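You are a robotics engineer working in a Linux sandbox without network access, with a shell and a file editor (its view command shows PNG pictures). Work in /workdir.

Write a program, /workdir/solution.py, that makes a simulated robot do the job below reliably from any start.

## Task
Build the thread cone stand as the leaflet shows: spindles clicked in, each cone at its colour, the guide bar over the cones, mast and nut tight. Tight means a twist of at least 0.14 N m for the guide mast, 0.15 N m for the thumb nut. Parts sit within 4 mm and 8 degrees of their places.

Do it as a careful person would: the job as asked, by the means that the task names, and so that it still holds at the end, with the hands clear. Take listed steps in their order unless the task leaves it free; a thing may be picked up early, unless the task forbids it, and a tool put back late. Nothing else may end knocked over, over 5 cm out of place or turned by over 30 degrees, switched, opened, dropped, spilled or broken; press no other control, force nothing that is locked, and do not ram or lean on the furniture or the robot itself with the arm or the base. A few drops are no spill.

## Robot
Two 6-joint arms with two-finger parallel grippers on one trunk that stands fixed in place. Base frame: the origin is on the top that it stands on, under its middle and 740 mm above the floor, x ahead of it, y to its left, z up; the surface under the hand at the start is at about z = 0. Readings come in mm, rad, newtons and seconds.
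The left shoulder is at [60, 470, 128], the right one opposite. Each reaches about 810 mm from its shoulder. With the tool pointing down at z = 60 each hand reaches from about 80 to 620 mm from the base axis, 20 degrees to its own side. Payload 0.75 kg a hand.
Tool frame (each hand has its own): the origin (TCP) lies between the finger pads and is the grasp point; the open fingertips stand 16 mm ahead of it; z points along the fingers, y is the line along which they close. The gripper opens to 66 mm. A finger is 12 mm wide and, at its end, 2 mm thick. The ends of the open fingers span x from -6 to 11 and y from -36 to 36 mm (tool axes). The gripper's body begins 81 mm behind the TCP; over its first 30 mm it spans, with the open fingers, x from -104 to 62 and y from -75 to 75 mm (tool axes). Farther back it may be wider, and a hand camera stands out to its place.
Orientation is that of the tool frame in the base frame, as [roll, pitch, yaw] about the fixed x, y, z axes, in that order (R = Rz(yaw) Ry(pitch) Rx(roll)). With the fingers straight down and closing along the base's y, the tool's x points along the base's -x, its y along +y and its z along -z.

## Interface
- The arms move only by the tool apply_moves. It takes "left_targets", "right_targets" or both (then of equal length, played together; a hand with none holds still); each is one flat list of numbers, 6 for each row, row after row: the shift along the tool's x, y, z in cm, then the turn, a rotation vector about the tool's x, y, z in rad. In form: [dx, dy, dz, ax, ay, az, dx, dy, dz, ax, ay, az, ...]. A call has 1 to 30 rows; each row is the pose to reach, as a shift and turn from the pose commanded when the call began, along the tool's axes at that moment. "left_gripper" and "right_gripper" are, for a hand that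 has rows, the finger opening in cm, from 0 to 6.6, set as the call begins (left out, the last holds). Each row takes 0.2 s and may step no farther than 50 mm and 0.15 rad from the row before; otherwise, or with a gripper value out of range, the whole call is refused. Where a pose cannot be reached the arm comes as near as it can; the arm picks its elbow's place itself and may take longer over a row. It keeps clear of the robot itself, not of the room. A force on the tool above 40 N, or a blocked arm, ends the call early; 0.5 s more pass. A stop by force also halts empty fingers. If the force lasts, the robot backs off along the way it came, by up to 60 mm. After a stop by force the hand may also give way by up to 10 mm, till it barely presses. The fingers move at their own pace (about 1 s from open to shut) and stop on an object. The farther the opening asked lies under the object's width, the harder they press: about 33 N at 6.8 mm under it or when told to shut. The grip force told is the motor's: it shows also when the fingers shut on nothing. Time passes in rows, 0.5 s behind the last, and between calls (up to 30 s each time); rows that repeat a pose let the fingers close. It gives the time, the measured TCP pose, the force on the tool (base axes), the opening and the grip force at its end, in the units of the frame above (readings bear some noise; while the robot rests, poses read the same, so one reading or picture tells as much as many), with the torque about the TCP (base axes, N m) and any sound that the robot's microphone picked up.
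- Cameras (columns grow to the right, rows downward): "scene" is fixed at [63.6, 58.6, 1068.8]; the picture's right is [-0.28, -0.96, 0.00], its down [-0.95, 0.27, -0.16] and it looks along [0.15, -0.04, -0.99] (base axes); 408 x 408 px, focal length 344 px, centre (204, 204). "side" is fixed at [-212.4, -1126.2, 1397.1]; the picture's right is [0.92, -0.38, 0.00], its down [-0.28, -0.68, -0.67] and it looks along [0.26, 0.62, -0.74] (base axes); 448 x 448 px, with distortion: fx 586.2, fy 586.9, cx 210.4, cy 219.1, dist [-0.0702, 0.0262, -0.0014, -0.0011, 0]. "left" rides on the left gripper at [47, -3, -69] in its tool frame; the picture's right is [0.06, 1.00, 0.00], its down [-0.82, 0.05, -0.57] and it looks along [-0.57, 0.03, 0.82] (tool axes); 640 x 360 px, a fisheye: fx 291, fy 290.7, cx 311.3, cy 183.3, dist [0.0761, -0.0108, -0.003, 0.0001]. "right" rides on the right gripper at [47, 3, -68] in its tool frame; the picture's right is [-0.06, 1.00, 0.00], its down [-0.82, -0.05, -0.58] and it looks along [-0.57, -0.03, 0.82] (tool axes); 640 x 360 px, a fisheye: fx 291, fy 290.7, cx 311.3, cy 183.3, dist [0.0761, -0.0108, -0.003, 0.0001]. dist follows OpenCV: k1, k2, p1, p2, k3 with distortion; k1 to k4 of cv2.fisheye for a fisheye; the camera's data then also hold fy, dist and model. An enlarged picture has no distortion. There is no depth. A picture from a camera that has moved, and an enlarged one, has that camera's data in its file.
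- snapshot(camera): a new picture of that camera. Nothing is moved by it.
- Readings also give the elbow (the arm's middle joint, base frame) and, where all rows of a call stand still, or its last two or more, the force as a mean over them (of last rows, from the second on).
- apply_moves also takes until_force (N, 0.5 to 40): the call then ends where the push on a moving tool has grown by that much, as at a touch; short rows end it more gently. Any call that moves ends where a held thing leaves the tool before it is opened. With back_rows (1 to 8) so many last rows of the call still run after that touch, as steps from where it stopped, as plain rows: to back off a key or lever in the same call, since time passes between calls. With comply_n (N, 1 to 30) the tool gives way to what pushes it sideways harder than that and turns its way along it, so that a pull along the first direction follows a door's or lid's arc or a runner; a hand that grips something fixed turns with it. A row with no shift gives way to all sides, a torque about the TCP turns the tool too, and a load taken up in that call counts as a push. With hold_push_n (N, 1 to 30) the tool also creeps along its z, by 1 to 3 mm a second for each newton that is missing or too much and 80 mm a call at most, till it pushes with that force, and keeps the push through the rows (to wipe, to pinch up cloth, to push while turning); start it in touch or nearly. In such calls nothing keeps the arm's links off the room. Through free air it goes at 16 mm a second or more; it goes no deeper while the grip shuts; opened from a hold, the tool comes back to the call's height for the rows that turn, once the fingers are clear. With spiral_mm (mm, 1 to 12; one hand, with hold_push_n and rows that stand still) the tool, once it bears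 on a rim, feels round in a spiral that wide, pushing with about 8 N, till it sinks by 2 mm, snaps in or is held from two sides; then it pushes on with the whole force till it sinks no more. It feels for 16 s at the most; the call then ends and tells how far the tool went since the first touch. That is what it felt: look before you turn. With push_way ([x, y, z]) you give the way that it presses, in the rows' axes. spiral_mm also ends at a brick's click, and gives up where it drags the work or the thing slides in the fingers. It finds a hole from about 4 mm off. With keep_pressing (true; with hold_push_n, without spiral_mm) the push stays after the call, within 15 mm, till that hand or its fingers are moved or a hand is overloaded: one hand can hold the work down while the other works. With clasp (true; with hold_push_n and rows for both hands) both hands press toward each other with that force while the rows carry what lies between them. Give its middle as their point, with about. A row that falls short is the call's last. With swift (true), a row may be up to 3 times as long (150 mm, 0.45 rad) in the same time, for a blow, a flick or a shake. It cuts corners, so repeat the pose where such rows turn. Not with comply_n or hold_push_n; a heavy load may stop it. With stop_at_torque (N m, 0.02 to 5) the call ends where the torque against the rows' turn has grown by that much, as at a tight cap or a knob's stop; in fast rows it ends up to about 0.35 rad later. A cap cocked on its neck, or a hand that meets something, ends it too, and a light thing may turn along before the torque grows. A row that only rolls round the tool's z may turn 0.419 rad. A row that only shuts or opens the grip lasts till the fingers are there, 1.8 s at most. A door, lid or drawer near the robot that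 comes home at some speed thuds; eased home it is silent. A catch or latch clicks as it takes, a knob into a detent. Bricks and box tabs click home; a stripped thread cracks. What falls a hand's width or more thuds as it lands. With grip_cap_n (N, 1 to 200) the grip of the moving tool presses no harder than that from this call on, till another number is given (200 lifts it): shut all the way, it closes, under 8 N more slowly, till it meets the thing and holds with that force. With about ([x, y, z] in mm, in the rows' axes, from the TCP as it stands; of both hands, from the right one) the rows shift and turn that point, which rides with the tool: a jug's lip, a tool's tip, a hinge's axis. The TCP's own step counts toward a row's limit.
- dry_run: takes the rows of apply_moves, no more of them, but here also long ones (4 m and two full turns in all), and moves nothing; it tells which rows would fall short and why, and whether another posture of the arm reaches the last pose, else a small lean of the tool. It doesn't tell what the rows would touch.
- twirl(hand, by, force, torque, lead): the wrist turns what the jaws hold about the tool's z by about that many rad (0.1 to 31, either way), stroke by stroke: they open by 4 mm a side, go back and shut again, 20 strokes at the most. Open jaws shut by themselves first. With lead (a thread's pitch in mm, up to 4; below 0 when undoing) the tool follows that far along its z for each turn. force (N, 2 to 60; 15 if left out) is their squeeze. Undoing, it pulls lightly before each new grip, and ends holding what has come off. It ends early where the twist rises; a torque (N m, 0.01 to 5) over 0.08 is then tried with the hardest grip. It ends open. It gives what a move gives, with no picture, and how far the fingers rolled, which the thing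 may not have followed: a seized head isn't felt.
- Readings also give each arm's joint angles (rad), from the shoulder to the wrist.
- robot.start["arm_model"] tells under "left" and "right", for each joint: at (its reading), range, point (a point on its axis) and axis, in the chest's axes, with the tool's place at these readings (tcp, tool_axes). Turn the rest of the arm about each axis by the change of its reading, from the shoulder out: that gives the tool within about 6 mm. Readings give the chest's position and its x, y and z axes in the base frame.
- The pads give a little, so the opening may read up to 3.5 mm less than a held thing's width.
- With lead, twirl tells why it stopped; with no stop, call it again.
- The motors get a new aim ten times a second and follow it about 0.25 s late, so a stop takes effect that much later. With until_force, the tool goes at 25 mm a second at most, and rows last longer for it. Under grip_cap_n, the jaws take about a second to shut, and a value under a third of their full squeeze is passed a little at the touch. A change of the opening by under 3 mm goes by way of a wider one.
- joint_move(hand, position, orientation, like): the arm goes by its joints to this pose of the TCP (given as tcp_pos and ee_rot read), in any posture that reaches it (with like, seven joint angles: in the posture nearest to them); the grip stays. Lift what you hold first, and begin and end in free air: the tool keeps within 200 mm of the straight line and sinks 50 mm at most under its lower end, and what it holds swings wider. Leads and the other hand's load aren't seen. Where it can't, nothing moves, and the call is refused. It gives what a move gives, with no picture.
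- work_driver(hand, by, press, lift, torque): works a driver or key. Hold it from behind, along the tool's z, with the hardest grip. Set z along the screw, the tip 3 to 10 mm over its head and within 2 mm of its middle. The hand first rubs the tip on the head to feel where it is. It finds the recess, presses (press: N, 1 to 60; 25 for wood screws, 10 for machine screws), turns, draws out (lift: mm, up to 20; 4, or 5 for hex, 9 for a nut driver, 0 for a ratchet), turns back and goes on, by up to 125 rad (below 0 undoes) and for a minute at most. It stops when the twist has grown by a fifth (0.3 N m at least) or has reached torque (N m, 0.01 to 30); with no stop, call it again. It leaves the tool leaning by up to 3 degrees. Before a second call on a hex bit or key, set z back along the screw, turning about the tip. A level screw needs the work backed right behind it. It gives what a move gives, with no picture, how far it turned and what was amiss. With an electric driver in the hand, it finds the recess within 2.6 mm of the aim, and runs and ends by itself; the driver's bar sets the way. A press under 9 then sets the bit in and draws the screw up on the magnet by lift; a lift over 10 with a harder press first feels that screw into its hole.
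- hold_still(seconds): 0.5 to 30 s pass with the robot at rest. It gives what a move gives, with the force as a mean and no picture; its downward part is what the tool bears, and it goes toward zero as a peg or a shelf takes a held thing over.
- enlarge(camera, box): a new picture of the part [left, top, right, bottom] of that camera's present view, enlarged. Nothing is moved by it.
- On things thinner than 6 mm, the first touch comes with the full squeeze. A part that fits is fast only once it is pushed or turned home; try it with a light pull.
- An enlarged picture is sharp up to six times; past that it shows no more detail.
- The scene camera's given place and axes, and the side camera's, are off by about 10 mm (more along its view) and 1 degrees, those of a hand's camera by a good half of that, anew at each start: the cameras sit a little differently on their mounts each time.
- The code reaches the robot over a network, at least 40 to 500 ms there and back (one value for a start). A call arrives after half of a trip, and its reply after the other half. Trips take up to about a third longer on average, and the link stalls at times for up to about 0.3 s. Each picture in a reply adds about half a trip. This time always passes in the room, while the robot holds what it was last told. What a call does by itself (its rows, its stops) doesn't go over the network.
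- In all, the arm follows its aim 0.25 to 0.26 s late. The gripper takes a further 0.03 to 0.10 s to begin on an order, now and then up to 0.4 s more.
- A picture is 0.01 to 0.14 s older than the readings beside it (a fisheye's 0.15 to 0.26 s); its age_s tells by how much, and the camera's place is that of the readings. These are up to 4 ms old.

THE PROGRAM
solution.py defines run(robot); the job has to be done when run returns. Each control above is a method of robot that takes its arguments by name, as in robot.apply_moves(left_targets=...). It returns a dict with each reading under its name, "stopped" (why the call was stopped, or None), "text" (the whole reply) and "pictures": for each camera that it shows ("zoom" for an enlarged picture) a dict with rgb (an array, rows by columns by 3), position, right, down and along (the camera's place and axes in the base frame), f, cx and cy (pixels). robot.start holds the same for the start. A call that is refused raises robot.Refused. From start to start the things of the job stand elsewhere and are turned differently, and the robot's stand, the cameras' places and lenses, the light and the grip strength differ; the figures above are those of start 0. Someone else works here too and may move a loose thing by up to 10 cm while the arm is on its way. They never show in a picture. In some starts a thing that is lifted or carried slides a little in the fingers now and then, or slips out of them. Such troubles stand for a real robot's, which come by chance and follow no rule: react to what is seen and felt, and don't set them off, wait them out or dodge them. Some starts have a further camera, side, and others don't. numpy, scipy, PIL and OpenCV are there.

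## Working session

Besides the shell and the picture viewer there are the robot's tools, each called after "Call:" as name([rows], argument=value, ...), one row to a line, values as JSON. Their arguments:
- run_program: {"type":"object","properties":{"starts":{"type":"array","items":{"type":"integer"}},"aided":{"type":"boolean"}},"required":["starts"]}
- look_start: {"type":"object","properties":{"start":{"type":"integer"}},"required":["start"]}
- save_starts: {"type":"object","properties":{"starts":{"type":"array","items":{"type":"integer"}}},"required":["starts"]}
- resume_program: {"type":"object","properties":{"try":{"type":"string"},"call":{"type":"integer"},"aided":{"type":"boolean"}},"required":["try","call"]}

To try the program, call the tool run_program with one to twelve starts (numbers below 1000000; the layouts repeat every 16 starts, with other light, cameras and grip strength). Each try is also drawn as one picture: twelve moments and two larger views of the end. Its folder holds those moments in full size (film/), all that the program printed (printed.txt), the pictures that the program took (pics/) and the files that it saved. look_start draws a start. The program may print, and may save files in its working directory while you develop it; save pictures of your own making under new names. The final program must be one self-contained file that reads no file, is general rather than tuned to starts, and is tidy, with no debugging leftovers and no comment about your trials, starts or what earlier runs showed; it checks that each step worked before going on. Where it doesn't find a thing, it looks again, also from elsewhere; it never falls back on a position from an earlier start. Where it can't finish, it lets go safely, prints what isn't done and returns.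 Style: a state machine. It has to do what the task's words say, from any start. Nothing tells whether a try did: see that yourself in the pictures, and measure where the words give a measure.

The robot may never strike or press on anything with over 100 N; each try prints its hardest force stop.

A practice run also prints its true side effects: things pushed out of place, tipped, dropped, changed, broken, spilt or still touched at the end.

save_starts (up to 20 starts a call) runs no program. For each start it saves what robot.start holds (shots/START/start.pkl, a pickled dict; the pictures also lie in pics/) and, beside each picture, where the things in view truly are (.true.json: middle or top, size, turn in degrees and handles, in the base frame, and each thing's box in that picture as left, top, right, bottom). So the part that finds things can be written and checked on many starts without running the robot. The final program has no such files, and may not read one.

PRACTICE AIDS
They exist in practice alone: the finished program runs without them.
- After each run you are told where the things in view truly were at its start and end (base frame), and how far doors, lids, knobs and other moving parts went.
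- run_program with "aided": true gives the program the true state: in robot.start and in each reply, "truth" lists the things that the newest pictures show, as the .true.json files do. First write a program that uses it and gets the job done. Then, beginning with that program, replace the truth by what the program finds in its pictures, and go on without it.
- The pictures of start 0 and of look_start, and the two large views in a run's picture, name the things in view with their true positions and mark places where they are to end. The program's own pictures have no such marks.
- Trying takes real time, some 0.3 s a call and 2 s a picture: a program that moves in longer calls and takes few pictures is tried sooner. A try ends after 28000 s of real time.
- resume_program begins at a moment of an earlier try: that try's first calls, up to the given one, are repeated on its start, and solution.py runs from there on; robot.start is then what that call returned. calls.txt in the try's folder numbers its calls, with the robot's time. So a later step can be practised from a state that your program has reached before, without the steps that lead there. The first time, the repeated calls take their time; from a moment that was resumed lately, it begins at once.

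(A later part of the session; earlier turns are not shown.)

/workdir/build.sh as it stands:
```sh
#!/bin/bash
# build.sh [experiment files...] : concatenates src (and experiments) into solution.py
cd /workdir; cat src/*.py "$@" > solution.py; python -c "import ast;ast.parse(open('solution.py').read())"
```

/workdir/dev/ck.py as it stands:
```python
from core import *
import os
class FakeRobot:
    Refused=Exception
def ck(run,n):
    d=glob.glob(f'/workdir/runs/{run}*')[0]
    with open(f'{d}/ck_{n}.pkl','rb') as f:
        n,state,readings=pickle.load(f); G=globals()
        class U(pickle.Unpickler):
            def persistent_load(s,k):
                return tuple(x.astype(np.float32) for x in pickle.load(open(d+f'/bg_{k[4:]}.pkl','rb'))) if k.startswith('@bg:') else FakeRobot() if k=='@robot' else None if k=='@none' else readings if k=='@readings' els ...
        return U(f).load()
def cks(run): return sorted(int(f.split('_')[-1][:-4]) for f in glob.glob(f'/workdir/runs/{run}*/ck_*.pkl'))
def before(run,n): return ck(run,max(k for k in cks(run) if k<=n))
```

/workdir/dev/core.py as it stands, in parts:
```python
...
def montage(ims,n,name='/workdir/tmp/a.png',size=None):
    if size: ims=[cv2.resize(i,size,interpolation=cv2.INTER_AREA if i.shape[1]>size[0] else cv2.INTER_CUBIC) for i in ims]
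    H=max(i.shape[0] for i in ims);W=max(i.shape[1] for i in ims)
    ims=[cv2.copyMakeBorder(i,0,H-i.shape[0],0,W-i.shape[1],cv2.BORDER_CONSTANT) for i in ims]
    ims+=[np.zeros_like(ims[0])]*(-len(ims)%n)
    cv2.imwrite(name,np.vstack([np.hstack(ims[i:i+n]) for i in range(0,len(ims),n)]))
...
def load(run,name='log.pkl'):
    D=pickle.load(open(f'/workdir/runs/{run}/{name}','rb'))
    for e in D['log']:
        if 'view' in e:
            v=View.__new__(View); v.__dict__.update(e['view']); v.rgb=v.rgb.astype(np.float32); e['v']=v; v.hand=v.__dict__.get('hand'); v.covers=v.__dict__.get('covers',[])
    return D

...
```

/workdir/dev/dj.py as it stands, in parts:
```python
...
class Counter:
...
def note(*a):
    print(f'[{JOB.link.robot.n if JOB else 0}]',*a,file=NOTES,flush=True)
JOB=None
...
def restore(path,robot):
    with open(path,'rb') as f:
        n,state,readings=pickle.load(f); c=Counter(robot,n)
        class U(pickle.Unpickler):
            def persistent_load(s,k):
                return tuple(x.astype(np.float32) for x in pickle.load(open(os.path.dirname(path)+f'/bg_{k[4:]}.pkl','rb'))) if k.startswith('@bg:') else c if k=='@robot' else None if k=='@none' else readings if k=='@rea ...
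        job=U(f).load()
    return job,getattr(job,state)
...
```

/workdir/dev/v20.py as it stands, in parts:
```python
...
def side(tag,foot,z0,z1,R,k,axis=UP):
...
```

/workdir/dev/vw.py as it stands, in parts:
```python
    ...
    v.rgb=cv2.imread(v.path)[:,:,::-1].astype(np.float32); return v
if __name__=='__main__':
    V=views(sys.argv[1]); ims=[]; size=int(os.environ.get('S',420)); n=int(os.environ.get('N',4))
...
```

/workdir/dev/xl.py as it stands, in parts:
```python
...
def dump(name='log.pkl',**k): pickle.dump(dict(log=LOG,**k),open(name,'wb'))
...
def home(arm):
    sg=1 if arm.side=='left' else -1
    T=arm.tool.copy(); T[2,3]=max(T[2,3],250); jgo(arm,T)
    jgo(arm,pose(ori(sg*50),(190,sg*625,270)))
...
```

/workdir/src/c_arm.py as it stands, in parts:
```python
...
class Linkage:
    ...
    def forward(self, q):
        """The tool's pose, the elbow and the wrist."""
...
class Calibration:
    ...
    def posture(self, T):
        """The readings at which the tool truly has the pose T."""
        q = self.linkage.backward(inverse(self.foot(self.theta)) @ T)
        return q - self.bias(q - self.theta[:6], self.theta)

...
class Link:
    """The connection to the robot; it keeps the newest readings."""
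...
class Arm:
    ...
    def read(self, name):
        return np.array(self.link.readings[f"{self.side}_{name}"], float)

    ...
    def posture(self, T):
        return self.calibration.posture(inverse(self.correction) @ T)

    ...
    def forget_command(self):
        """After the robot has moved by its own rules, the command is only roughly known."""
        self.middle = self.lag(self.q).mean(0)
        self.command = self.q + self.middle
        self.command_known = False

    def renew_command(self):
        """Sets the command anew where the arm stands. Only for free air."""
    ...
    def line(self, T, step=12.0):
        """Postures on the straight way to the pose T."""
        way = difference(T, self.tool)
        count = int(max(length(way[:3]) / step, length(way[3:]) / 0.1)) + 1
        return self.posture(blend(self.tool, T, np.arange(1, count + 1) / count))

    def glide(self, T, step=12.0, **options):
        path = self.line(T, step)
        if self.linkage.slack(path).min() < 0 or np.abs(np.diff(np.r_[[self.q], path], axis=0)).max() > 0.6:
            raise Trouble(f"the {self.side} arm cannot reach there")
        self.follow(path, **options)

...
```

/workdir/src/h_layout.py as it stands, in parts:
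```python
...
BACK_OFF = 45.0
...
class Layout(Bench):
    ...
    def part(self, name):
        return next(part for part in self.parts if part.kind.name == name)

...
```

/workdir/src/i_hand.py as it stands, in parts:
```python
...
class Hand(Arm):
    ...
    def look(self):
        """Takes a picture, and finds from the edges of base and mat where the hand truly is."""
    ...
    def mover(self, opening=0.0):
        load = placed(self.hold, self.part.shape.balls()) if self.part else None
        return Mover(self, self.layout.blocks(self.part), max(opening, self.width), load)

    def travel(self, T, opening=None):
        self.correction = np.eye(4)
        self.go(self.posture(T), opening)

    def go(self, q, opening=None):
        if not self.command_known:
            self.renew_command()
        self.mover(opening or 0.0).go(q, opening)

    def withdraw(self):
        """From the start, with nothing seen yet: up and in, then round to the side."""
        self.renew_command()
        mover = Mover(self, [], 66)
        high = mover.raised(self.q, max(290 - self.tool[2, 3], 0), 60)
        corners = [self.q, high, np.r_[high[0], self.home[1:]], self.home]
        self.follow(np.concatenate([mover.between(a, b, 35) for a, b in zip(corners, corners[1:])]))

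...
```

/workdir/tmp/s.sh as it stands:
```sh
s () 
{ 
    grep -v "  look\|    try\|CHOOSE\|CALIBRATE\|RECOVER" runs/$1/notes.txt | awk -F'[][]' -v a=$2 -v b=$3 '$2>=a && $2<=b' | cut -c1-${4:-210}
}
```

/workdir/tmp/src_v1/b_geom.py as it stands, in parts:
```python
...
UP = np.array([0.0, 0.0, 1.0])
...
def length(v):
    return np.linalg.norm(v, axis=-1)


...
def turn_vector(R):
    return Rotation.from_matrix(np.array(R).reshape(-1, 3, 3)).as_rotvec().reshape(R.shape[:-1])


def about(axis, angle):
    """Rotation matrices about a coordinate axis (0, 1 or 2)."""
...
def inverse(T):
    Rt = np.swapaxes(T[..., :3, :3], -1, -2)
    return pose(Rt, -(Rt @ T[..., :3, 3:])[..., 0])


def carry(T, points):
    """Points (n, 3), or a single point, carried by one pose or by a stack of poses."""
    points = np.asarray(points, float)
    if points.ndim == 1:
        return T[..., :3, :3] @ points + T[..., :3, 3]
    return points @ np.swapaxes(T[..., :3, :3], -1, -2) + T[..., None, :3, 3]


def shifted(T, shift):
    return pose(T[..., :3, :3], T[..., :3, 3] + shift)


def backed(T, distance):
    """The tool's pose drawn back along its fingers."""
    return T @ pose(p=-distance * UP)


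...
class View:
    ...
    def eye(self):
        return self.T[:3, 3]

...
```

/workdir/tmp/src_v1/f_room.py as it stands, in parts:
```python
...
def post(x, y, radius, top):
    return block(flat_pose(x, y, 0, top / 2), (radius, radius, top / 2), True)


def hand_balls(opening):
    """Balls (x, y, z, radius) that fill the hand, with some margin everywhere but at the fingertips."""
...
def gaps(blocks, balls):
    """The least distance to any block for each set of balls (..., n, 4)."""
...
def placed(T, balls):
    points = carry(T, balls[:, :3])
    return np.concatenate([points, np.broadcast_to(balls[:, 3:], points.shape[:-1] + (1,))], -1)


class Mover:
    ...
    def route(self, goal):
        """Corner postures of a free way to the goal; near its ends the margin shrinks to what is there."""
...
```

```bash
cd /workdir; . tmp/s.sh; s 027_start45 500 596 260; sed -n 404,460p runs/027_start45/calls.txt | awk '{printf "%s:%s%s ", $1,$2,substr($4,1,2)}'; cd dev; cat > /tmp/t.py <<'E'
import sys; sys.path.insert(0,'/workdir/dev')
from ck import *
for n in cks('027_start45'):
    if 380<n<545:
        j=ck('027_start45',n); h=j.hands[1]; print(n,h.command_known,(h.command-h.q)*1000,h.q, h.linkage.forward(h.command)[0][:3,3]-h.linkage.forward(h.q)[0][:3,3])
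print(pickle.load(open('/workdir/runs/027_start45/ck_432.pkl','rb'))[2]['text'])
E
python /tmp/t.py
```

```text
[500]   fit CONE 0.80 moved [-0.3 -0.9  0.3] [-0.1  0.1 -0. ] at [ -75.2 -367.4    8.8] [0.1 0.1] sd [0.07, 0.06, 0.17]
[506]   settle  gl-70.3,-364.1,98.7 si-74.4,-365.7,88.5(F1) si-75.1,-365.9,88.3(F-0) si-75.2,-366.0,88.3(F1) si-75.4,-366.0,88.2(F0) 
[507]   shut 34.3 23.7
[509]   fit CONE 0.81 moved [ 0.1 -0.6 -0.2] [-0.1 -0.1 -0. ] at [ -61.4 -355.8   78.9] [-7.7 -2.9] sd [0.08, 0.07, 0.14]
[509] PLACE t=1098 real 1108 
[513]   fit CONE 0.71 moved [-0.   0.7 -1.3] [0.2 0.3 0. ] at [  1.7 110.7 228.6] [-3.5 -0.7] sd [0.08, 0.07, 0.16]
[524]   feed True gl6.0,106.8,142.6 st5.8,144.0,204.2 st5.7,144.4,203.9 st6.6,144.9,181.4 st4.7,137.9,173.1 st2.7,117.5,150.0 st-4.5,97.6,128.8 st-8.4,92.7,122.7 si-13.3,69.4,64.2(F2) 
[525]   reply apply_moves None stopped in row 5 (right hand): the held thing left the tool; the commanded 
[525]   lower FAILED si-13.3,69.4,64.2(F2)
[525] TROUBLE the right arm was stopped: stopped in row 5 (right hand): the held thing left the tool; the commanded pose is now the measured one
[527] SURVEY t=1134 real 1142 
[529]   reply apply_moves pop 
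[542]   stock 5s lost | cream cone:[71.6 13.5 25.3],98
[542] PICK t=1145 real 1174 right red cone -> red cone at -50 mm h=56 lean=15
[545]   fit CONE 0.76 moved [-2.6  0.5  0.8] [ 0.2 -0.3  0. ] at [  -3.3 -282.4    9.3] [-0.4 -0.2] sd [0.09, 0.06, 0.13]
[551]   settle  gl-1.3,-284.9,62.3 gl-5.3,-281.4,69.3 st-2.5,-286.2,70.6 st-6.8,-286.5,67.6 gl-4.9,-285.8,64.2 
[552]   shut 39.4 23.6
[554]   fit CONE 0.66 moved [-0.5  1.3 -0.3] [1.3 0.3 0. ] at [  -5.9 -280.5   37.8] [ 0.3 -1.4] sd [0.09, 0.07, 0.1]
[554] PLACE t=1180 real 1189 
[557]   fit CONE 0.64 moved [ 0.1  0.  -0. ] [ 0. -0. -0.] at [  0.6 -41.6 106.6] [ 0.6 -0.7] sd [0.09, 0.08, 0.1]
[567]   feed True gl5.4,-44.7,90.6 gl-7.9,-61.3,85.6 gl6.4,-57.1,92.4 gl1.2,-51.5,98.2 st0.5,-51.9,98.3 st-0.1,-52.1,98.4 st0.3,-50.7,100.2 st0.4,-50.3,100.5 si0.4,-49.9,84.8(F-1) 
[569]   lower  si0.4,-49.9,84.8(F-1) gl-0.5,-51.5,31.5 si-0.3,-51.3,31.3(F22) 
[569] LET_GO t=1207 real 1220 
[571] INSPECT t=1211 real 1224 
[573]   fit CONE 0.69 moved [1.1 2.3 0.9] [ 4.1 -1.8  0. ] at [  0.7 -49.   32.2] [-0.   0.2] sd [0.07, 0.07, 0.15]
[573] PICK t=1211 real 1230 right black cone -> black cone at -118 mm h=56 lean=15
[576]   fit CONE 0.57 moved [ 1.  -0.1  0.6] [ 0.2 -1.   0. ] at [  44.  -197.1    8.9] [-0.2  0. ] sd [0.09, 0.07, 0.16]
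[580]   settle  gl50.1,-198.3,70.1 st38.2,-202.5,60.4 gl44.4,-196.9,71.9 
[581]   shut 38.1 24.5
[583]   fit CONE 0.65 moved [-0.1 -0.1  0.4] [-0.5 -0.2 -0. ] at [  41.3 -194.5   38.6] [-0.1  0.1] sd [0.08, 0.07, 0.11]
[583] PLACE t=1232 real 1243 
[586]   fit CONE 0.74 moved [0.1 0.1 0.1] [ 0.2 -0.2 -0. ] at [  -4.8 -119.7  105.7] [0.7 0.2] sd [0.08, 0.07, 0.1]
[590]   feed True gl-0.5,-125.2,90.5 gl-0.0,-118.1,99.2 si-0.1,-117.6,90.2(F1) 
[592]   lower  si-0.1,-117.6,90.2(F1) gl-2.6,-119.5,33.0 si-2.4,-118.8,32.8(F15) 
[592] LET_GO t=1250 real 1262 
[594] INSPECT t=1254 real 1266 
[596]   fit CONE 0.64 moved [ 1.5  1.  -0.5] [ 1.6 -1.7  0. ] at [  -0.9 -117.8   32.3] [-0.   0.1] sd [0.07, 0.07, 0.17]
[596] TROUBLE no hand can bring the cream cone to its seat
404:884.9en 405:894.3ap 406:894.8sn 407:895.5en 408:897.5ap 409:900.2ap 410:905.1ap 411:905.5sn 412:906.1en 413:906.8en 414:907.5en 415:908.2en 416:908.9en 417:909.6en 418:910.3en 419:911.1en 420:911.7en 421:912.5en 422:913.1en 423:926.2ap 424:926.6sn 425:927.1en 426:929.0ap 427:930.5ap 428:931.7ap 429:934.6ap 430:937.5ap 431:940.4ap 432:942.4ap 433:944.1ap 434:947.0ap 435:952.2ap 436:952.5sn 437:953.1en 438:953.7en 439:954.4en 440:955.1en 441:955.8en 442:956.5en 443:957.2en 444:958.0en 445:958.6en 446:959.3en 447:960.0en 448:970.3ap 449:970.7sn 450:971.4en 451:974.5ap 452:978.4ap 453:983.1ap 454:986.7ap 455:990.2ap 456:993.6ap 457:995.8ap 458:997.5ap 459:1000.4ap 460:1005.7ap 382 True [  2.85 -31.54 -10.51   1.43   3.33   1.26] [ 1.23 -0.02  2.16 -0.52  0.79  1.29] [ 0.39  4.09 14.51]
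392 True [ -1.26 -23.07 -11.83   6.98   1.08  -8.93] [ 0.27 -0.33  2.37 -0.04  0.86  0.36] [ 3.75  1.78 10.1 ]
400 True [-2.28  2.79  6.65  2.29 -3.99  2.96] [ 1.17  0.59  1.16 -0.12  1.59  2.27] [ 0.17 -1.18 -3.24]
402 True [  4.32  -6.88 -12.77  -2.75   3.11  -0.76] [ 1.18  0.62  0.99 -0.12  1.75  2.26] [-0.68  2.45  6.83]
404 True [  4.32  -6.88 -12.77  -2.75   3.11  -0.76] [ 1.18  0.62  0.99 -0.12  1.75  2.26] [-0.68  2.45  6.83]
407 True [-0.22  2.21  4.01 -1.22 -6.91  2.28] [ 0.87 -0.76  2.59 -0.04  1.09  0.41] [ 0.32  0.03 -1.4 ]
409 True [  5.18 -11.68 -13.96  -3.67   4.18   8.22] [ 0.9  -0.84  2.48 -0.04  1.28  0.41] [1.03 1.48 6.52]
422 True [ -2.98   3.35 -11.87   0.95   1.64  -1.23] [-0.86 -0.5   1.92  0.    1.74  0.  ] [ 0.96 -1.75  2.81]
432 True [ -32.89  184.07   82.58  -17.42 -109.42   -4.14] [ 0.29 -0.49  2.5  -0.07  1.35  2.63] [-16.06 -11.87 -46.35]
434 True [-25.6  114.19  82.16  -0.44 -77.62 -11.72] [ 0.34 -0.64  2.27 -0.06  1.6   2.63] [  0.81  -3.88 -41.53]
447 True [ 192.6    31.94   83.3  -140.25  -91.78  162.48] [-1.06 -0.52  1.82  0.14  1.83 -0.16] [ 14.75  -1.5  -32.65]
457 True [ -33.05  165.85   76.44   33.   -104.22  -46.87] [ 0.42 -0.53  2.52  0.02  0.85  0.12] [-12.12  -8.83 -55.89]
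459 True [-55.74 104.09  82.78  40.64 -71.2  -58.79] [ 0.47 -0.77  2.35  0.    1.12  0.14] [  2.97  -4.48 -48.46]
472 True [ 179.74   28.84   85.01 -137.33  -88.95  160.04] [-1.05 -0.5   1.83  0.13  1.83 -0.17] [ 12.7   -1.14 -32.4 ]
482 True [-37.67 161.15  71.5   71.59 -97.37 -66.53] [ 0.62 -0.25  2.28  0.    0.8   0.16] [-10.61  -9.99 -66.09]
484 True [-66.22  99.08  80.68  79.35 -78.31 -77.18] [ 0.68 -0.48  2.13 -0.05  1.05  0.22] [  4.83  -4.27 -53.94]
497 True [ 199.07   30.13   86.61 -146.39  -96.43  166.4 ] [-1.08 -0.55  1.83  0.17  1.83 -0.18] [ 14.28  -2.12 -33.66]
509 True [-18.44 124.19  75.32 -13.29 -77.86  -3.97] [ 0.21 -0.68  2.38 -0.02  1.52  2.71] [ -2.23  -5.7  -39.04]
525 False [-23.    -4.34  29.13   5.86 -34.53  -2.14] [ 1.19  0.51  1.27 -0.07  1.65  0.25] [ 7.71 -4.45 -7.02]
527 False [-19.    -8.41  44.13   5.75 -33.79  -9.21] [ 1.2   0.59  1.03 -0.07  1.84  0.24] [ 5.88 -5.71 -8.84]
542 True [ -5.76 -22.14   1.62   3.34  -3.49   0.28] [-0.88 -0.5   1.98  0.03  1.68 -0.01] [-1.8   1.42  4.02]
time_s: 942.4
left_tcp_pos: [189.9, 620.5, 264.7]
left_ee_rot: [3.141, -0.021, -2.281]
left_wrist_force: [0.0, 0.5, -0.2]
left_mean force: [0.2, 0.01, 0.03]
left_ft_torque: [0.01, 0.01, 0.0]
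left_width: 42.1
left_finger_force: 0.0
left_joint angles: [-0.859, -0.508, 0.0, 1.927, 0.0, 1.744, 0.002]
left_elbow: [-1.1, 399.1, 419.1]
right_tcp_pos: [198.1, -444.3, 97.7]
right_ee_rot: [-3.089, 0.227, 0.835]
right_wrist_force: [4.2, 3.7, 16.3]
right_mean force: [2.03, 3.12, 12.13]
right_ft_torque: [0.01, 0.06, -0.01]
right_width: 12.4
right_finger_force: 24.0
right_joint angles: [0.288, -0.487, 0.0, 2.501, -0.075, 1.347, 2.625]
right_elbow: [-24.0, -494.9, 421.0]
right joints allow a turn about the tool's z of: [0.349, -5.585]
chest position: [0.1, -0.1, 128.1]
chest axes: [[1.0, 0.0, 0.0001], [0.0, 1.0, -0.0002], [-0.0001, 0.0002, 1.0]]
```

```bash
cd /workdir; . tmp/s.sh; grep -n "TROUBLE" runs/027_start49/notes.txt | head -5 | cut -c1-100; a=$(grep "PICK.*cream" runs/027_start49/notes.txt | head -1 | awk -F'[][]' '{print $2}'); s 027_start49 $a $((a+62)) 300; echo; grep  "TROUBLE" runs/027_start55/notes.txt | cut -c1-60
```

```text
262:[454] TROUBLE the right arm cannot reach there
269:[456] TROUBLE the cream cone cannot be placed as it is held
276:[459] TROUBLE the right arm was stopped: stopped in row 27 (right hand): the force on the tool p
310:[530] TROUBLE the cream cone does not sit right
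339:[568] TROUBLE no hand can bring the cream cone to its seat
[424]   fit CONE 0.69 moved [ 0.7  0.2 -1.1] [ 1.2 -0.5  0. ] at [  -0.7 -118.7   31.8] [-0. -0.] sd [0.06, 0.07, 0.15]
[424] PICK t=838 real 881 right cream cone -> cream cone at +118 mm h=56 lean=15
[428]   fit CONE 0.78 moved [ 0.7 -0.8 -2.8] [-0.2 -0.2  0. ] at [ -79.6 -366.     8.7] [0.  0.1] sd [0.06, 0.08, 0.15]
[434]   settle  gl-78.7,-364.6,83.4 si-79.0,-364.9,81.2(F2) si-78.6,-365.5,81.2(F1) si-79.0,-365.2,81.1(F1) si-79.1,-365.3,81.0(F1) 
[435]   shut 35.5 32.9
[437]   fit CONE 0.73 moved [ 0.2 -0.1  0.1] [0.  0.2 0. ] at [ -74.  -361.3   59.2] [-2.  -2.3] sd [0.07, 0.08, 0.12]
[437] PLACE t=865 real 898 
[441]   fit CONE 0.74 moved [-0.1 -0.   0.2] [ 0.1 -0.   0. ] at [-42.   -6.4 250. ] [ 3.4 11.8] sd [0.07, 0.08, 0.11]
[454]   feed False gl-27.9,38.3,163.6 st-16.9,80.8,247.6 st-16.3,82.7,253.4 st-15.9,83.2,254.4 st-15.1,83.2,255.4 st-14.7,83.0,255.4 st-14.5,83.0,255.3 st-12.5,82.4,255.3 si-35.2,33.4,103.4(F27) si-9.4,80.2,255.5(F-3) 
[454] TROUBLE the right arm cannot reach there
[454] CARRY_ON t=905 real 935 
[456]   fit CONE 0.29 moved [ 2.   4.4 -3.9] [ 1.9 -0.6  0. ] at [ -7.6  84.5 251.6] [-2.9 -7.8] sd [0.15, 0.13, 0.19]
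[456]   fit CONE 0.44 moved [11.1 16.1  8.7] [ 19.3 -13.1  -1.8] at [  1.6  96.1 264.2] [-15.2 -23.9] sd [0.09, 0.14, 0.17]
[456] PLACE t=905 real 938 
[456] TROUBLE the cream cone cannot be placed as it is held
[456] CARRY_ON t=905 real 938 
[458]   fit CONE 0.85 moved [4.5 4.  3.8] [ 3.9 -3.7 -1.1] at [  6.1 100.1 267.9] [-18.8 -26.9] sd [0.08, 0.09, 0.12]
[458] PLACE t=905 real 941 
[459]   reply apply_moves None stopped in row 27 (right hand): the force on the tool passed its limit at 4
[459] TROUBLE the right arm was stopped: stopped in row 27 (right hand): the force on the tool passed its limit at 40 N (the readings are from after the stop); the commanded pose is now the measured one
[459] CARRY_ON t=914 real 950 
[461]   fit CONE 0.31 moved [ 1.3 -1.4  0.8] [-2.6 -2.9  1.8] at [ -97.5 -106.7   12.6] [ 4.  32.5] sd [0.15, 0.14, 0.2]
[461]   fit CONE 0.60 moved [ 2.3 -0.4  6.1] [-3.1 -4.6  3.1] at [ -96.5 -105.6   17.8] [ 1.8 33. ] sd [0.12, 0.19, 0.17]
[461] PLACE t=914 real 954 
[467]   fit CONE 0.61 moved [ 0.3  0.1 -0.2] [ 0.  -0.3  0. ] at [ -2.7 121.  116.1] [ 0.2 -1.2] sd [0.18, 0.1, 0.12]
[473]   feed False gl0.5,121.1,99.8 st-0.4,119.2,95.3 st-0.4,118.0,95.2 si-0.0,118.1,94.9(F9) si0.3,119.0,94.8(F15) 
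[477]   fit CONE 0.63 moved [ 0.8  0.8 -0. ] [ 0.3 -0.2 -0. ] at [ -1.2 117.2 109.7] [-0.3  0.5] sd [0.19, 0.1, 0.13]
[483]   feed False gl2.4,120.5,100.2 st0.3,119.2,97.7 st-0.3,118.0,96.0 si0.6,117.3,91.1(F9) si1.6,118.4,91.2(F12) 

[549] TROUBLE the right arm was stopped: stopped in row 1 (r
[587] TROUBLE the right arm was stopped: stopped in row 8 (r
[609] TROUBLE the black cone does not sit right
[682] TROUBLE the bar does not sit right
```

```bash
cd /workdir; . tmp/s.sh; s 027_start55 525 612 330;  s 027_start55 655 700 250; cat > /tmp/t.py <<'E'
import sys; sys.path.insert(0,'/workdir/dev')
from ck import *
import re
for d in sorted(glob.glob('/workdir/runs/02[57]_start*')):
    run=d.split('/')[-1]; bad=[]
    for n in cks(run):
        try: j=ck(run,n)
        except Exception as e: break
        for h in j.hands:
            if h.command_known and np.abs(h.command-h.q)[[0,3,4,5]].max()>.025: bad.append((n,h.side[0],int(1000*np.abs(h.command-h.q)[[0,3,4,5]].max())))
    print(run,bad[:4],len(bad))
E
python /tmp/t.py
```

```text
[527]   fit CONE 0.72 moved [-0.  -0.1 -0. ] [-0.1  0.   0. ] at [  4.4 118.7 137.4] [-1.4 -1.6] sd [0.08, 0.09, 0.15]
[532]   feed True gl-3.0,119.0,101.0 st4.0,116.2,100.0 st1.1,117.6,100.1 si0.1,117.8,90.8(F-1) 
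[535]   lower  si0.1,117.8,90.8(F-1) gl0.2,115.6,39.3 si-0.2,115.5,38.2(F3) si-0.7,114.7,36.8(F0) 
[535] LET_GO t=1004 real 1044 
[537] INSPECT t=1008 real 1048 
[539]   fit CONE 0.78 moved [ 0.6  2.5 -3.8] [ 0.2 -1.4 -0. ] at [ -0.1 117.3  33. ] [-0.2 -0.2] sd [0.06, 0.07, 0.19]
[539] PICK t=1008 real 1051 right black cone -> black cone at -118 mm h=56 lean=15
[542]   fit CONE 0.62 moved [-1.8  0.3  0.3] [0.7 1.2 0. ] at [  29.7 -223.8    8.8] [ 0.1 -0. ] sd [0.07, 0.07, 0.18]
[548]   settle  gl48.4,-207.6,102.9 si50.8,-208.3,101.1(F22) si50.6,-208.5,100.3(F25) si50.7,-207.9,100.0(F26) si51.0,-207.7,100.2(F28) 
[549]   reply apply_moves None stopped in row 1 (right hand): the force on the tool passed its limit at 44
[549] TROUBLE the right arm was stopped: stopped in row 1 (right hand): the force on the tool passed its limit at 44 N (the readings are from after the stop); the commanded pose is now the measured one
[551] SURVEY t=1038 real 1121 
[561]   stock 1s lost |
[561] PICK t=1049 real 1133 right black cone -> black cone at -118 mm h=56 lean=15
[564]   fit CONE 0.66 moved [2.9 4.2 0.3] [ 0.1 -0.3 -0. ] at [  32.6 -219.6    9.1] [-0.2 -0.1] sd [0.09, 0.08, 0.11]
[570]   settle  gl5.6,-229.3,44.8 gl30.0,-223.5,62.9 gl35.6,-207.7,67.9 gl32.0,-220.0,66.4 gl31.9,-220.2,66.9 
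[571]   shut 38.4 33.1
[573]   fit CONE 0.73 moved [0.9 1.3 0.9] [ 0.5 -0.  -0. ] at [  25.3 -208.5   35.9] [ 1.9 -2.6] sd [0.09, 0.07, 0.1]
[573] PLACE t=1073 real 1151 
[576]   fit CONE 0.69 moved [-0.   0.1 -0. ] [ 0.1  0.1 -0. ] at [   7.5 -109.4   97.6] [0.3 0.6] sd [0.09, 0.08, 0.1]
[586]   feed True gl6.7,-109.6,98.3 st-4.9,-130.2,76.6 gl-2.6,-122.6,81.3 gl-1.8,-119.6,98.7 st3.1,-123.7,99.2 st0.3,-120.9,99.6 st-0.0,-120.0,100.4 st-0.5,-119.1,101.2 si-2.7,-121.3,71.9(F-2) 
[587]   reply apply_moves None stopped in row 8 (right hand): the force on the tool passed its limit at 40
[587]   lower FAILED si-2.7,-121.3,71.9(F-2)
[587] TROUBLE the right arm was stopped: stopped in row 8 (right hand): the force on the tool passed its limit at 40 N (the readings are from after the stop); the commanded pose is now the measured one
[587] CARRY_ON t=1093 real 1175 
[589]   fit CONE 0.67 moved [5.  6.4 2.2] [ 8.3 -6.4  0.1] at [   0.8 -119.4   33. ] [-0.1 -0.2] sd [0.09, 0.08, 0.12]
[589] PLACE t=1093 real 1178 
[593]   fit CONE 0.71 moved [-0.1 -0.4  0. ] [-0.6  0.2 -0. ] at [   0.1 -118.9  115.1] [0.2 0.7] sd [0.09, 0.09, 0.11]
[602]   feed True gl5.6,-124.3,81.6 gl-1.0,-119.4,98.3 st0.8,-120.8,99.0 st0.4,-120.4,99.4 st-0.4,-119.8,99.6 st0.2,-119.0,101.5 st0.2,-117.8,102.3 si-1.2,-120.2,74.7(F0) 
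[605]   lower  si-1.2,-120.2,74.7(F0) gl-3.9,-122.6,25.1 si-4.1,-122.7,23.5(F35) si-4.2,-122.9,23.1(F35) 
[605] LET_GO t=1115 real 1209 
[607] INSPECT t=1118 real 1212 
[609]   fit CONE 0.41 moved [0.6 1.6 3.5] [ 0.3 -1.6  0.1] at [  -3.6 -121.3   26.7] [3.1 5.7] sd [0.11, 0.13, 0.18]
[609] TROUBLE the black cone does not sit right
[611] SURVEY t=1123 real 1216 
[658]   settle  gl135.2,-7.2,24.7 gl127.9,-15.1,31.2 gl135.8,-6.2,39.6 st132.5,-12.3,33.4 gl133.7,-10.1,27.1 
[659]   shut 19.2 32.9
[661]   fit BAR 0.57 moved [-0.5  0.7 -1.4] [ 0.1 -0.4  0.1] at [132.9  -9.2  49.9] [0.3 0.1] sd [0.07, 0.09, 0.15]
[661] PLACE t=1199 real 1305 
[664]   fit BAR 0.61 moved [ 0.1  0.4 -0.6] [ 0.2 -0.3 -0. ] at [  8.9  10.1 206. ] [2.3 0. ] sd [0.06, 0.06, 0.14]
[665]   fit MAST 0.61 moved [0. 0. 0.] [-0.3 -0.1  0. ] at [-0.  0. 25.] [-0.1  0.3] sd [0.0, 0.0, 0.0]
[675]   feed True gl-1.7,-1.8,192.3 gl0.1,1.4,188.4 gl0.1,1.7,196.7 st-1.7,-1.2,192.5 gl0.5,1.5,190.7 gl0.6,1.3,197.6 st-1.0,-1.5,195.3 st-1.0,-0.3,197.6 si0.2,1.1,185.4(F1) 
[678]   lower  si0.2,1.1,185.4(F1) gl0.0,0.6,182.7 si0.1,0.6,182.6(F21) si0.1,0.5,182.7(F21) 
[678] LET_GO t=1220 real 1336 
[680] INSPECT t=1224 real 1341 
[682]   fit BAR 0.44 moved [-1.2 -1.6 -2.1] [0.  0.  0.5] at [ -1.1  -1.1 180.5] [2.  4.5] sd [0.05, 0.11, 0.25]
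[682] TROUBLE the bar does not sit right
[684] SURVEY t=1228 real 1345 
[692]   stock 1s lost | bar:[ 272.8 -102.7 177.9],0
[692] PICK t=1234 real 1354 right bar -> bar h=11.5 lean=0
[695]   fit BAR 0.62 moved [ 0.1 -1.5 -1.4] [-0.2 -0.1 -0. ] at [ -1.2  -0.8 176.6] [-0.2  0.3] sd [0.05, 0.12, 0.27]
[700]   settle  gl-1.2,-1.5,191.1 gl-6.8,2.8,191.0 gl-2.5,0.8,194.4 st-1.6,0.2,195.3 
025_start32 [] 0
025_start33 [] 0
025_start34 [] 0
025_start35 [(149, 'l', 25)] 1
025_start36 [] 0
025_start37 [] 0
025_start38 [] 0
025_start39 [] 0
025_start40 [] 0
025_start41 [] 0
025_start42 [] 0
025_start43 [] 0
027_start44 [] 0
027_start45 [(432, 'r', 109), (434, 'r', 77), (447, 'r', 192), (457, 'r', 104)] 10
027_start46 [(547, 'r', 38), (549, 'r', 38), (551, 'r', 38), (566, 'r', 28)] 18
027_start47 [] 0
027_start48 [] 0
027_start49 [(188, 'l', 30), (437, 'r', 40), (454, 'r', 410), (456, 'r', 410)] 5
027_start50 [] 0
027_start54 [] 0
027_start55 [(433, 'r', 53), (535, 'r', 77), (537, 'r', 87), (539, 'r', 87)] 4
027_start58 [(453, 'r', 28), (455, 'r', 31), (457, 'r', 31), (469, 'r', 31)] 26
```

```bash
cd /workdir
cat > dev/y11.py <<'E'

def run(robot):
    global JOB
    job,state=restore('/workdir/runs/027_start45/ck_422.pkl',robot); JOB=job
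    job.link.readings=robot.start; h=job.hands[1]; job.link.robot.n=0
    for a in job.hands: a.forget_command(); a.withdraw()
    _call=Link.call
    def call(self,control,**k):
        if control=='apply_moves':
            r=robot.dry_run(**{a:b for a,b in k.items() if 'targets' in a}); note('DRY',list(r),r['text'][:900])
        r=_call(self,control,**k)
        note(control,[l for l in r['text'].split('\n') if not re.match(r'(left|right|chest)[_ ]|time_s',l)],[x for x in r if not re.match(r'(left|right|chest)[_ ]|time_s',x)]); return r
    Link.call=call
    t=job.transfer
    T=shifted(backed(t.part.T@t.grip,BACK_OFF),0*UP)
    h.correction=np.eye(4)
    for c in h.mover(66).route(h.posture(T)): note('corner',c.round(2).tolist(),h.linkage.forward(c)[0][:3,3])
    job.layout.parts[2].T=None
    h.travel(T,t.grasp.opening); note('miss',(h.command-h.q)*1000)
    Link.call=_call
E
./build.sh dev/dj.py dev/y11.py
```

```text
(no output)
```

Call:
run_program(starts=[45])

```text
start 45: the program ran to its end; ended at 19 s after 6 calls; force stops 0; side effects: none; picture: runs/028_start45/film.png
truly, at the start (base frame, mm): cone adapter middle [389.0, 262.0, 26.0], turned -157.0 degrees; cone adapter middle [447.0, 171.0, 26.0], turned 54.0 degrees; cone adapter middle [159.0, 14.0, 26.0], turned 159.0 degrees; cone adapter middle [258.0, 356.0, 17.0], turned 23.0 degrees; overlocker cone middle [195.0, -457.0, 50.0], turned -135.0 degrees; overlocker cone middle [327.0, -402.0, 50.0], turned 116.0 degrees; overlocker cone middle [191.0, -338.0, 50.0], turned 151.0 degrees; overlocker cone middle [313.0, -290.0, 50.0], turned 155.0 degrees; thread guide bar middle [405.0, -100.0, 24.0], turned -90.0 degrees; steel spindle middle [210.0, 262.0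, 53.0], turned -90.0 degrees; steel spindle middle [210.0, 217.0, 53.0], turned -90.0 degrees; steel spindle middle [210.0, 172.0, 53.0], turned -90.0 degrees; steel spindle middle [210.0, 127.0, 53.0], turned -90.0 degrees; guide mast middle [390.0, 100.0, 93.0], turned -90.0 degrees; thumb nut middle [445.0, -245.0, 17.0], turned 177.0 degrees; cone stand base middle [270.0, -90.0, 23.0], turned -90.0 degrees
truly, at the end (base frame, mm): cone adapter middle [389.0, 262.0, 26.0], turned -157.0 degrees; cone adapter middle [447.0, 171.0, 26.0], turned 54.0 degrees; cone adapter middle [159.0, 14.0, 26.0], turned 159.0 degrees; cone adapter middle [258.0, 356.0, 17.0], turned 23.0 degrees; overlocker cone middle [195.0, -457.0, 50.0], turned -135.0 degrees; overlocker cone middle [327.0, -402.0, 50.0], turned 116.0 degrees; overlocker cone middle [191.0, -338.0, 50.0], turned 151.0 degrees; overlocker cone middle [313.0, -290.0, 50.0], turned 155.0 degrees; thread guide bar middle [405.0, -100.0, 24.0], turned -90.0 degrees; steel spindle middle [210.0, 262.0, 53.0], turned -90.0 degrees; steel spindle middle [210.0, 217.0, 53.0], turned -90.0 degrees; steel spindle middle [210.0, 172.0, 53.0], turned -90.0 degrees; steel spindle middle [210.0, 127.0, 53.0], turned -90.0 degrees; guide mast middle [390.0, 100.0, 93.0], turned -90.0 degrees; thumb nut middle [445.0, -245.0, 17.0], turned 177.0 degrees; cone stand base middle [270.0, -90.0, 23.0], turned -90.0 degrees
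```

```bash
cd /workdir; cut -c1-1200 runs/028_start45/notes.txt
```

```text
[4] corner [-0.86, -0.5, 1.92, 0.0, 1.73, -0.01] [ 191.1 -623.2  264.6]
[4] corner [0.29, -0.56, 2.26, -0.07, 1.68, 2.6] [ 200.1 -442.   181.5]
[4] corner [0.29, -0.5, 2.44, -0.07, 1.43, 2.62] [ 200.1 -442.   116.5]
[4] DRY ['stopped', 'text', 'every row is in reach', 'pictures'] every row is in reach
[5] apply_moves [] ['stopped', 'text', 'pictures']
[5] miss [ 2.3  5.7 -0.3 -4.  -0.5  2.5]
```

```bash
cd /workdir; python - <<'E'
s=open('dev/y11.py').read()
s=s.replace("    Link.call=_call\n","""    h.look(); h.glide(backed(t.part.T@t.grip,12),11); note('miss',(h.command-h.q)*1000,h.q.round(2).tolist())
    h.glide(t.part.T@t.grip,5); note('miss',(h.command-h.q)*1000,h.q.round(2).tolist())
    h.glide(T,8); note('miss',(h.command-h.q)*1000,h.q.round(2).tolist())
    Link.call=_call
    h.renew_command(); h.go(h.home); h.renew_command()
    # map of what the robot allows, by dry runs from the parked pose
    dice=np.random.default_rng(1); R=[]
    for i in range(700):
        q=np.array([dice.uniform(-.9,.3),dice.uniform(-1.3,.3),dice.uniform(1.9,3.05),dice.normal(0,.5),dice.uniform(.3,2.1),dice.uniform(-2.9,2.9)])
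        for k in range(200):
            T=h.linkage.forward(q)[0]; r=length((T[:3,3]-h.linkage.shoulder)[:2])
            if 5<T[2,3]<150 and r<230 and T[2,2]<-.4: break
            q=np.array([dice.uniform(-.9,.3),dice.uniform(-1.3,.6),dice.uniform(1.7,3.05),dice.normal(0,.5),dice.uniform(.3,2.1),dice.uniform(-2.9,2.9)])
        via=h.home.copy(); via[[0,3,5]]=q[[0,3,5]]
        steps=inverse(h.linkage.forward(h.command)[0])@h.linkage.forward(np.array([(h.home+via)/2,via,(via+q)/2,q]))[0]
        try: r=robot.dry_run(right_targets=np.c_[steps[:,:3,3]/10,turn_vector(steps[:,:3,:3])].ravel().tolist())
        except robot.Refused as e: r={'text':'refused '+str(e)}
        R.append((q,r['text']))
    pickle.dump(R,open('dry.pkl','wb'))
""")
open('dev/y11.py','w').write(s)
E
./build.sh dev/dj.py dev/y11.py
```

```text
(no output)
```

Call:
run_program(starts=[45])

```text
start 45: the program ran to its end; ended at 282 s after 716 calls; force stops 0; side effects: none; picture: runs/029_start45/film.png
truly, at the start (base frame, mm): cone adapter middle [389.0, 262.0, 26.0], turned -157.0 degrees; cone adapter middle [447.0, 171.0, 26.0], turned 54.0 degrees; cone adapter middle [159.0, 14.0, 26.0], turned 159.0 degrees; cone adapter middle [258.0, 356.0, 17.0], turned 23.0 degrees; overlocker cone middle [195.0, -457.0, 50.0], turned -135.0 degrees; overlocker cone middle [327.0, -402.0, 50.0], turned 116.0 degrees; overlocker cone middle [191.0, -338.0, 50.0], turned 151.0 degrees; overlocker cone middle [313.0, -290.0, 50.0], turned 155.0 degrees; thread guide bar middle [405.0, -100.0, 24.0], turned -90.0 degrees; steel spindle middle [210.0, 262.0, 53.0], turned -90.0 degrees; steel spindle middle [210.0, 217.0, 53.0], turned -90.0 degrees; steel spindle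 middle [210.0, 172.0, 53.0], turned -90.0 degrees; steel spindle middle [210.0, 127.0, 53.0], turned -90.0 degrees; guide mast middle [390.0, 100.0, 93.0], turned -90.0 degrees; thumb nut middle [445.0, -245.0, 17.0], turned 177.0 degrees; cone stand base middle [270.0, -90.0, 23.0], turned -90.0 degrees
truly, at the end (base frame, mm): cone adapter middle [389.0, 262.0, 26.0], turned -157.0 degrees; cone adapter middle [447.0, 171.0, 26.0], turned 54.0 degrees; cone adapter middle [159.0, 14.0, 26.0], turned 159.0 degrees; cone adapter middle [258.0, 356.0, 17.0], turned 23.0 degrees; overlocker cone middle [195.0, -457.0, 50.0], turned -135.0 degrees; overlocker cone middle [327.0, -402.0, 50.0], turned 116.0 degrees; overlocker cone middle [191.0, -338.0, 50.0], turned 151.0 degrees; overlocker cone middle [313.0, -290.0, 50.0], turned 155.0 degrees; thread guide bar middle [405.0, -100.0, 24.0], turned -90.0 degrees; steel spindle middle [210.0, 262.0, 53.0], turned -90.0 degrees; steel spindle middle [210.0, 217.0, 53.0], turned -90.0 degrees; steel spindle middle [210.0, 172.0, 53.0], turned -90.0 degrees; steel spindle middle [210.0, 127.0, 53.0], turned -90.0 degrees; guide mast middle [390.0, 100.0, 93.0], turned -90.0 degrees; thumb nut middle [445.0, -245.0, 17.0], turned 177.0 degrees; red top middle [426.0, 418.0, 32.0], its own corners (two of the hem, then the upper outer ends) [[430.0, 339.0, 1.0], [422.0, 411.0, 1.0], [524.0, 467.0, 1.0], [349.0, 363.0, 1.0]], the middle of its top edge [448.0, 502.0, 5.0], 21% lying open
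```

```bash
cd /workdir; tail -n +7 runs/029_start45/notes.txt | cut -c1-1200; python - <<'E'
import pickle,re,collections
R=pickle.load(open('/workdir/runs/029_start45/dry.pkl','rb'))
c=collections.Counter(re.sub(r'[-\d.]+','#',t)[:330] for q,t in R)
for t,n in c.most_common(12): print(n,t)
E
```

```text
[6] snapshot ['taken'] ['stopped', 'text', 'taken', 'pictures']
[6]   look (0, 4) [ 0.1  0.1 -0. ] [ 0. -0.  0.] sd 0.5 base [ 264.6 -102.7] -0.63
[6] DRY ['stopped', 'text', 'right hand would fall short', 'pictures'] right hand would fall short: row 3, 4 (row 3: the arm would meet the robot's body; short by 10.0 mm and 0.0 rad; no clear posture reaches the last pose from here; it does with the tool turned by [0.349, 0.384, -0.122] rad about the base axes)
[7] apply_moves [] ['stopped', 'text', 'pictures']
[7] miss [ -8.5  21.7  34.7  -7.3 -52.3   7.4] [0.27, -0.49, 2.51, -0.07, 1.35, 2.61]
[7] DRY ['stopped', 'text', 'right hand would fall short', 'pictures'] right hand would fall short: row 3, 4, 5, 6 (row 3: the arm would meet the robot's body; short by 5.0 mm and 0.0 rad; no clear posture reaches the last pose from here; it does with the tool turned by [0.349, 0.367, -0.122] rad about the base axes)
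[8] apply_moves [] ['stopped', 'text', 'pictures']
[8] miss [ -20.8   39.3   71.3  -12.5 -110.1   -1.6] [0.27, -0.48, 2.51, -0.07, 1.35, 2.62]
[8] DRY ['stopped', 'text', 'every row is in reach', 'pictures'] every row is in reach
[9] apply_moves [] ['stopped', 'text', 'pictures']
[9] miss [ -6.1  -8.8  69.4  -7.3 -89.    5.6] [0.3, -0.5, 2.36, -0.06, 1.52, 2.61]
286 right hand would fall short: row # (row #: the arm would meet the robot's body; short by # mm and # rad; no clear posture reaches the last pose from here)
256 every row is in reach
99 right hand would fall short: row # (row #: the arm would meet the robot's body; short by # mm and # rad; no clear posture reaches the last pose from here; it does with the tool turned by [#, #, #] rad about the base axes)
19 right hand would fall short: row #, #, # (row #: joint # at its end (# is at the shoulder); short by # mm and # rad; no clear posture reaches the last pose from here)
16 right hand would fall short: row #, #, # (row #: joint # at its end (# is at the shoulder); short by # mm and # rad; another posture of the arm reaches the last pose)
9 right hand would fall short: row #, #, # (row #: joint # at its end (# is at the shoulder); short by # mm and # rad; no clear posture reaches the last pose from here; it does with the tool turned by [#, #, #] rad about the base axes)
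5 right hand would fall short: row #, # (row #: the arm would meet the robot's body; short by # mm and # rad; no clear posture reaches the last pose from here)
4 right hand would fall short: row #, # (row #: joint # at its end (# is at the shoulder); short by # mm and # rad; no clear posture reaches the last pose from here)
3 right hand would fall short: row # (row #: joint # at its end (# is at the shoulder); short by # mm and # rad; another posture of the arm reaches the last pose)
2 right hand would fall short: row #, # (row #: joint # at its end (# is at the shoulder); short by # mm and # rad; no clear posture reaches the last pose from here; it does with the tool turned by [#, #, #] rad about the base axes)
1 right hand would fall short: row #, # (row #: joint # at its end (# is at the shoulder); short by # mm and # rad; another posture of the arm reaches the last pose)
```

```bash
cd /workdir/dev; cat > k1.py <<'E'
from ck import *
import re
from scipy.optimize import minimize
j=ck('027_start45',422); h=j.hands[1]; K=h.linkage
R=pickle.load(open('/workdir/runs/029_start45/dry.pkl','rb'))
R=[(q,t) for q,t in R if 'at its end' not in t]
Q=np.array([q for q,t in R]); bad=np.array(['body' in t for q,t in R]); short=np.array([float((re.findall(r'short by ([\d.]+) mm',t) or [0])[0]) for q,t in R])
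T,el,wr=K.forward(Q); B=about(2,Q[:,0])
def local(p): return ((p-K.shoulder*[1,1,0])[:,None]@B)[:,0]
if __name__=='__main__':
    print(len(Q),bad.mean(),K.shoulder)
    x,y,_=K.shoulder
    c=gaps([post(x,y,112,25),post(x,y,82,90),post(x,y,62,165)],placed(T,hand_balls(60)))
    for a in range(-20,60,10): m=(c>=a)&(c<a+10); print(a,m.sum(),bad[m].mean().round(2))
    print((c>=60).sum(),bad[c>=60].mean())
    ims=[]
    for name,p in(('tcp',(0,0,0)),('-50',(0,0,-50)),('-90',(0,0,-90)),('-140',(0,0,-140)),('wrist',(0,0,-200)),('cam',(47,0,-70)),('hous',(-80,0,-130))):
        P=local(carry(T,np.array(p,float))); im=np.full((600,480,3),255,np.uint8)
        for a in range(0,400,50): cv2.line(im,(int(a*1.5),0),(int(a*1.5),600),(220,220,220)); cv2.line(im,(0,int(590-a*1.5)),(480,int(590-a*1.5)),(220,220,220))
        for u,b in zip(P,bad): cv2.circle(im,(int(1.5*np.hypot(u[0],u[1])),int(590-1.5*u[2])),2,(0,0,255) if b else (0,160,0),-1)
        cv2.putText(im,name,(5,20),0,.7,(0,0,0),2); ims.append(im)
    montage(ims,4)
E
OMP_NUM_THREADS=1 python k1.py
```

```text
646 0.6037151702786377 [  60.1 -470.1  128.1]
-20 59 0.69
-10 39 0.51
0 39 0.41
10 33 0.21
20 33 0.12
30 25 0.0
40 23 0.0
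50 16 0.0
68 0.0
```

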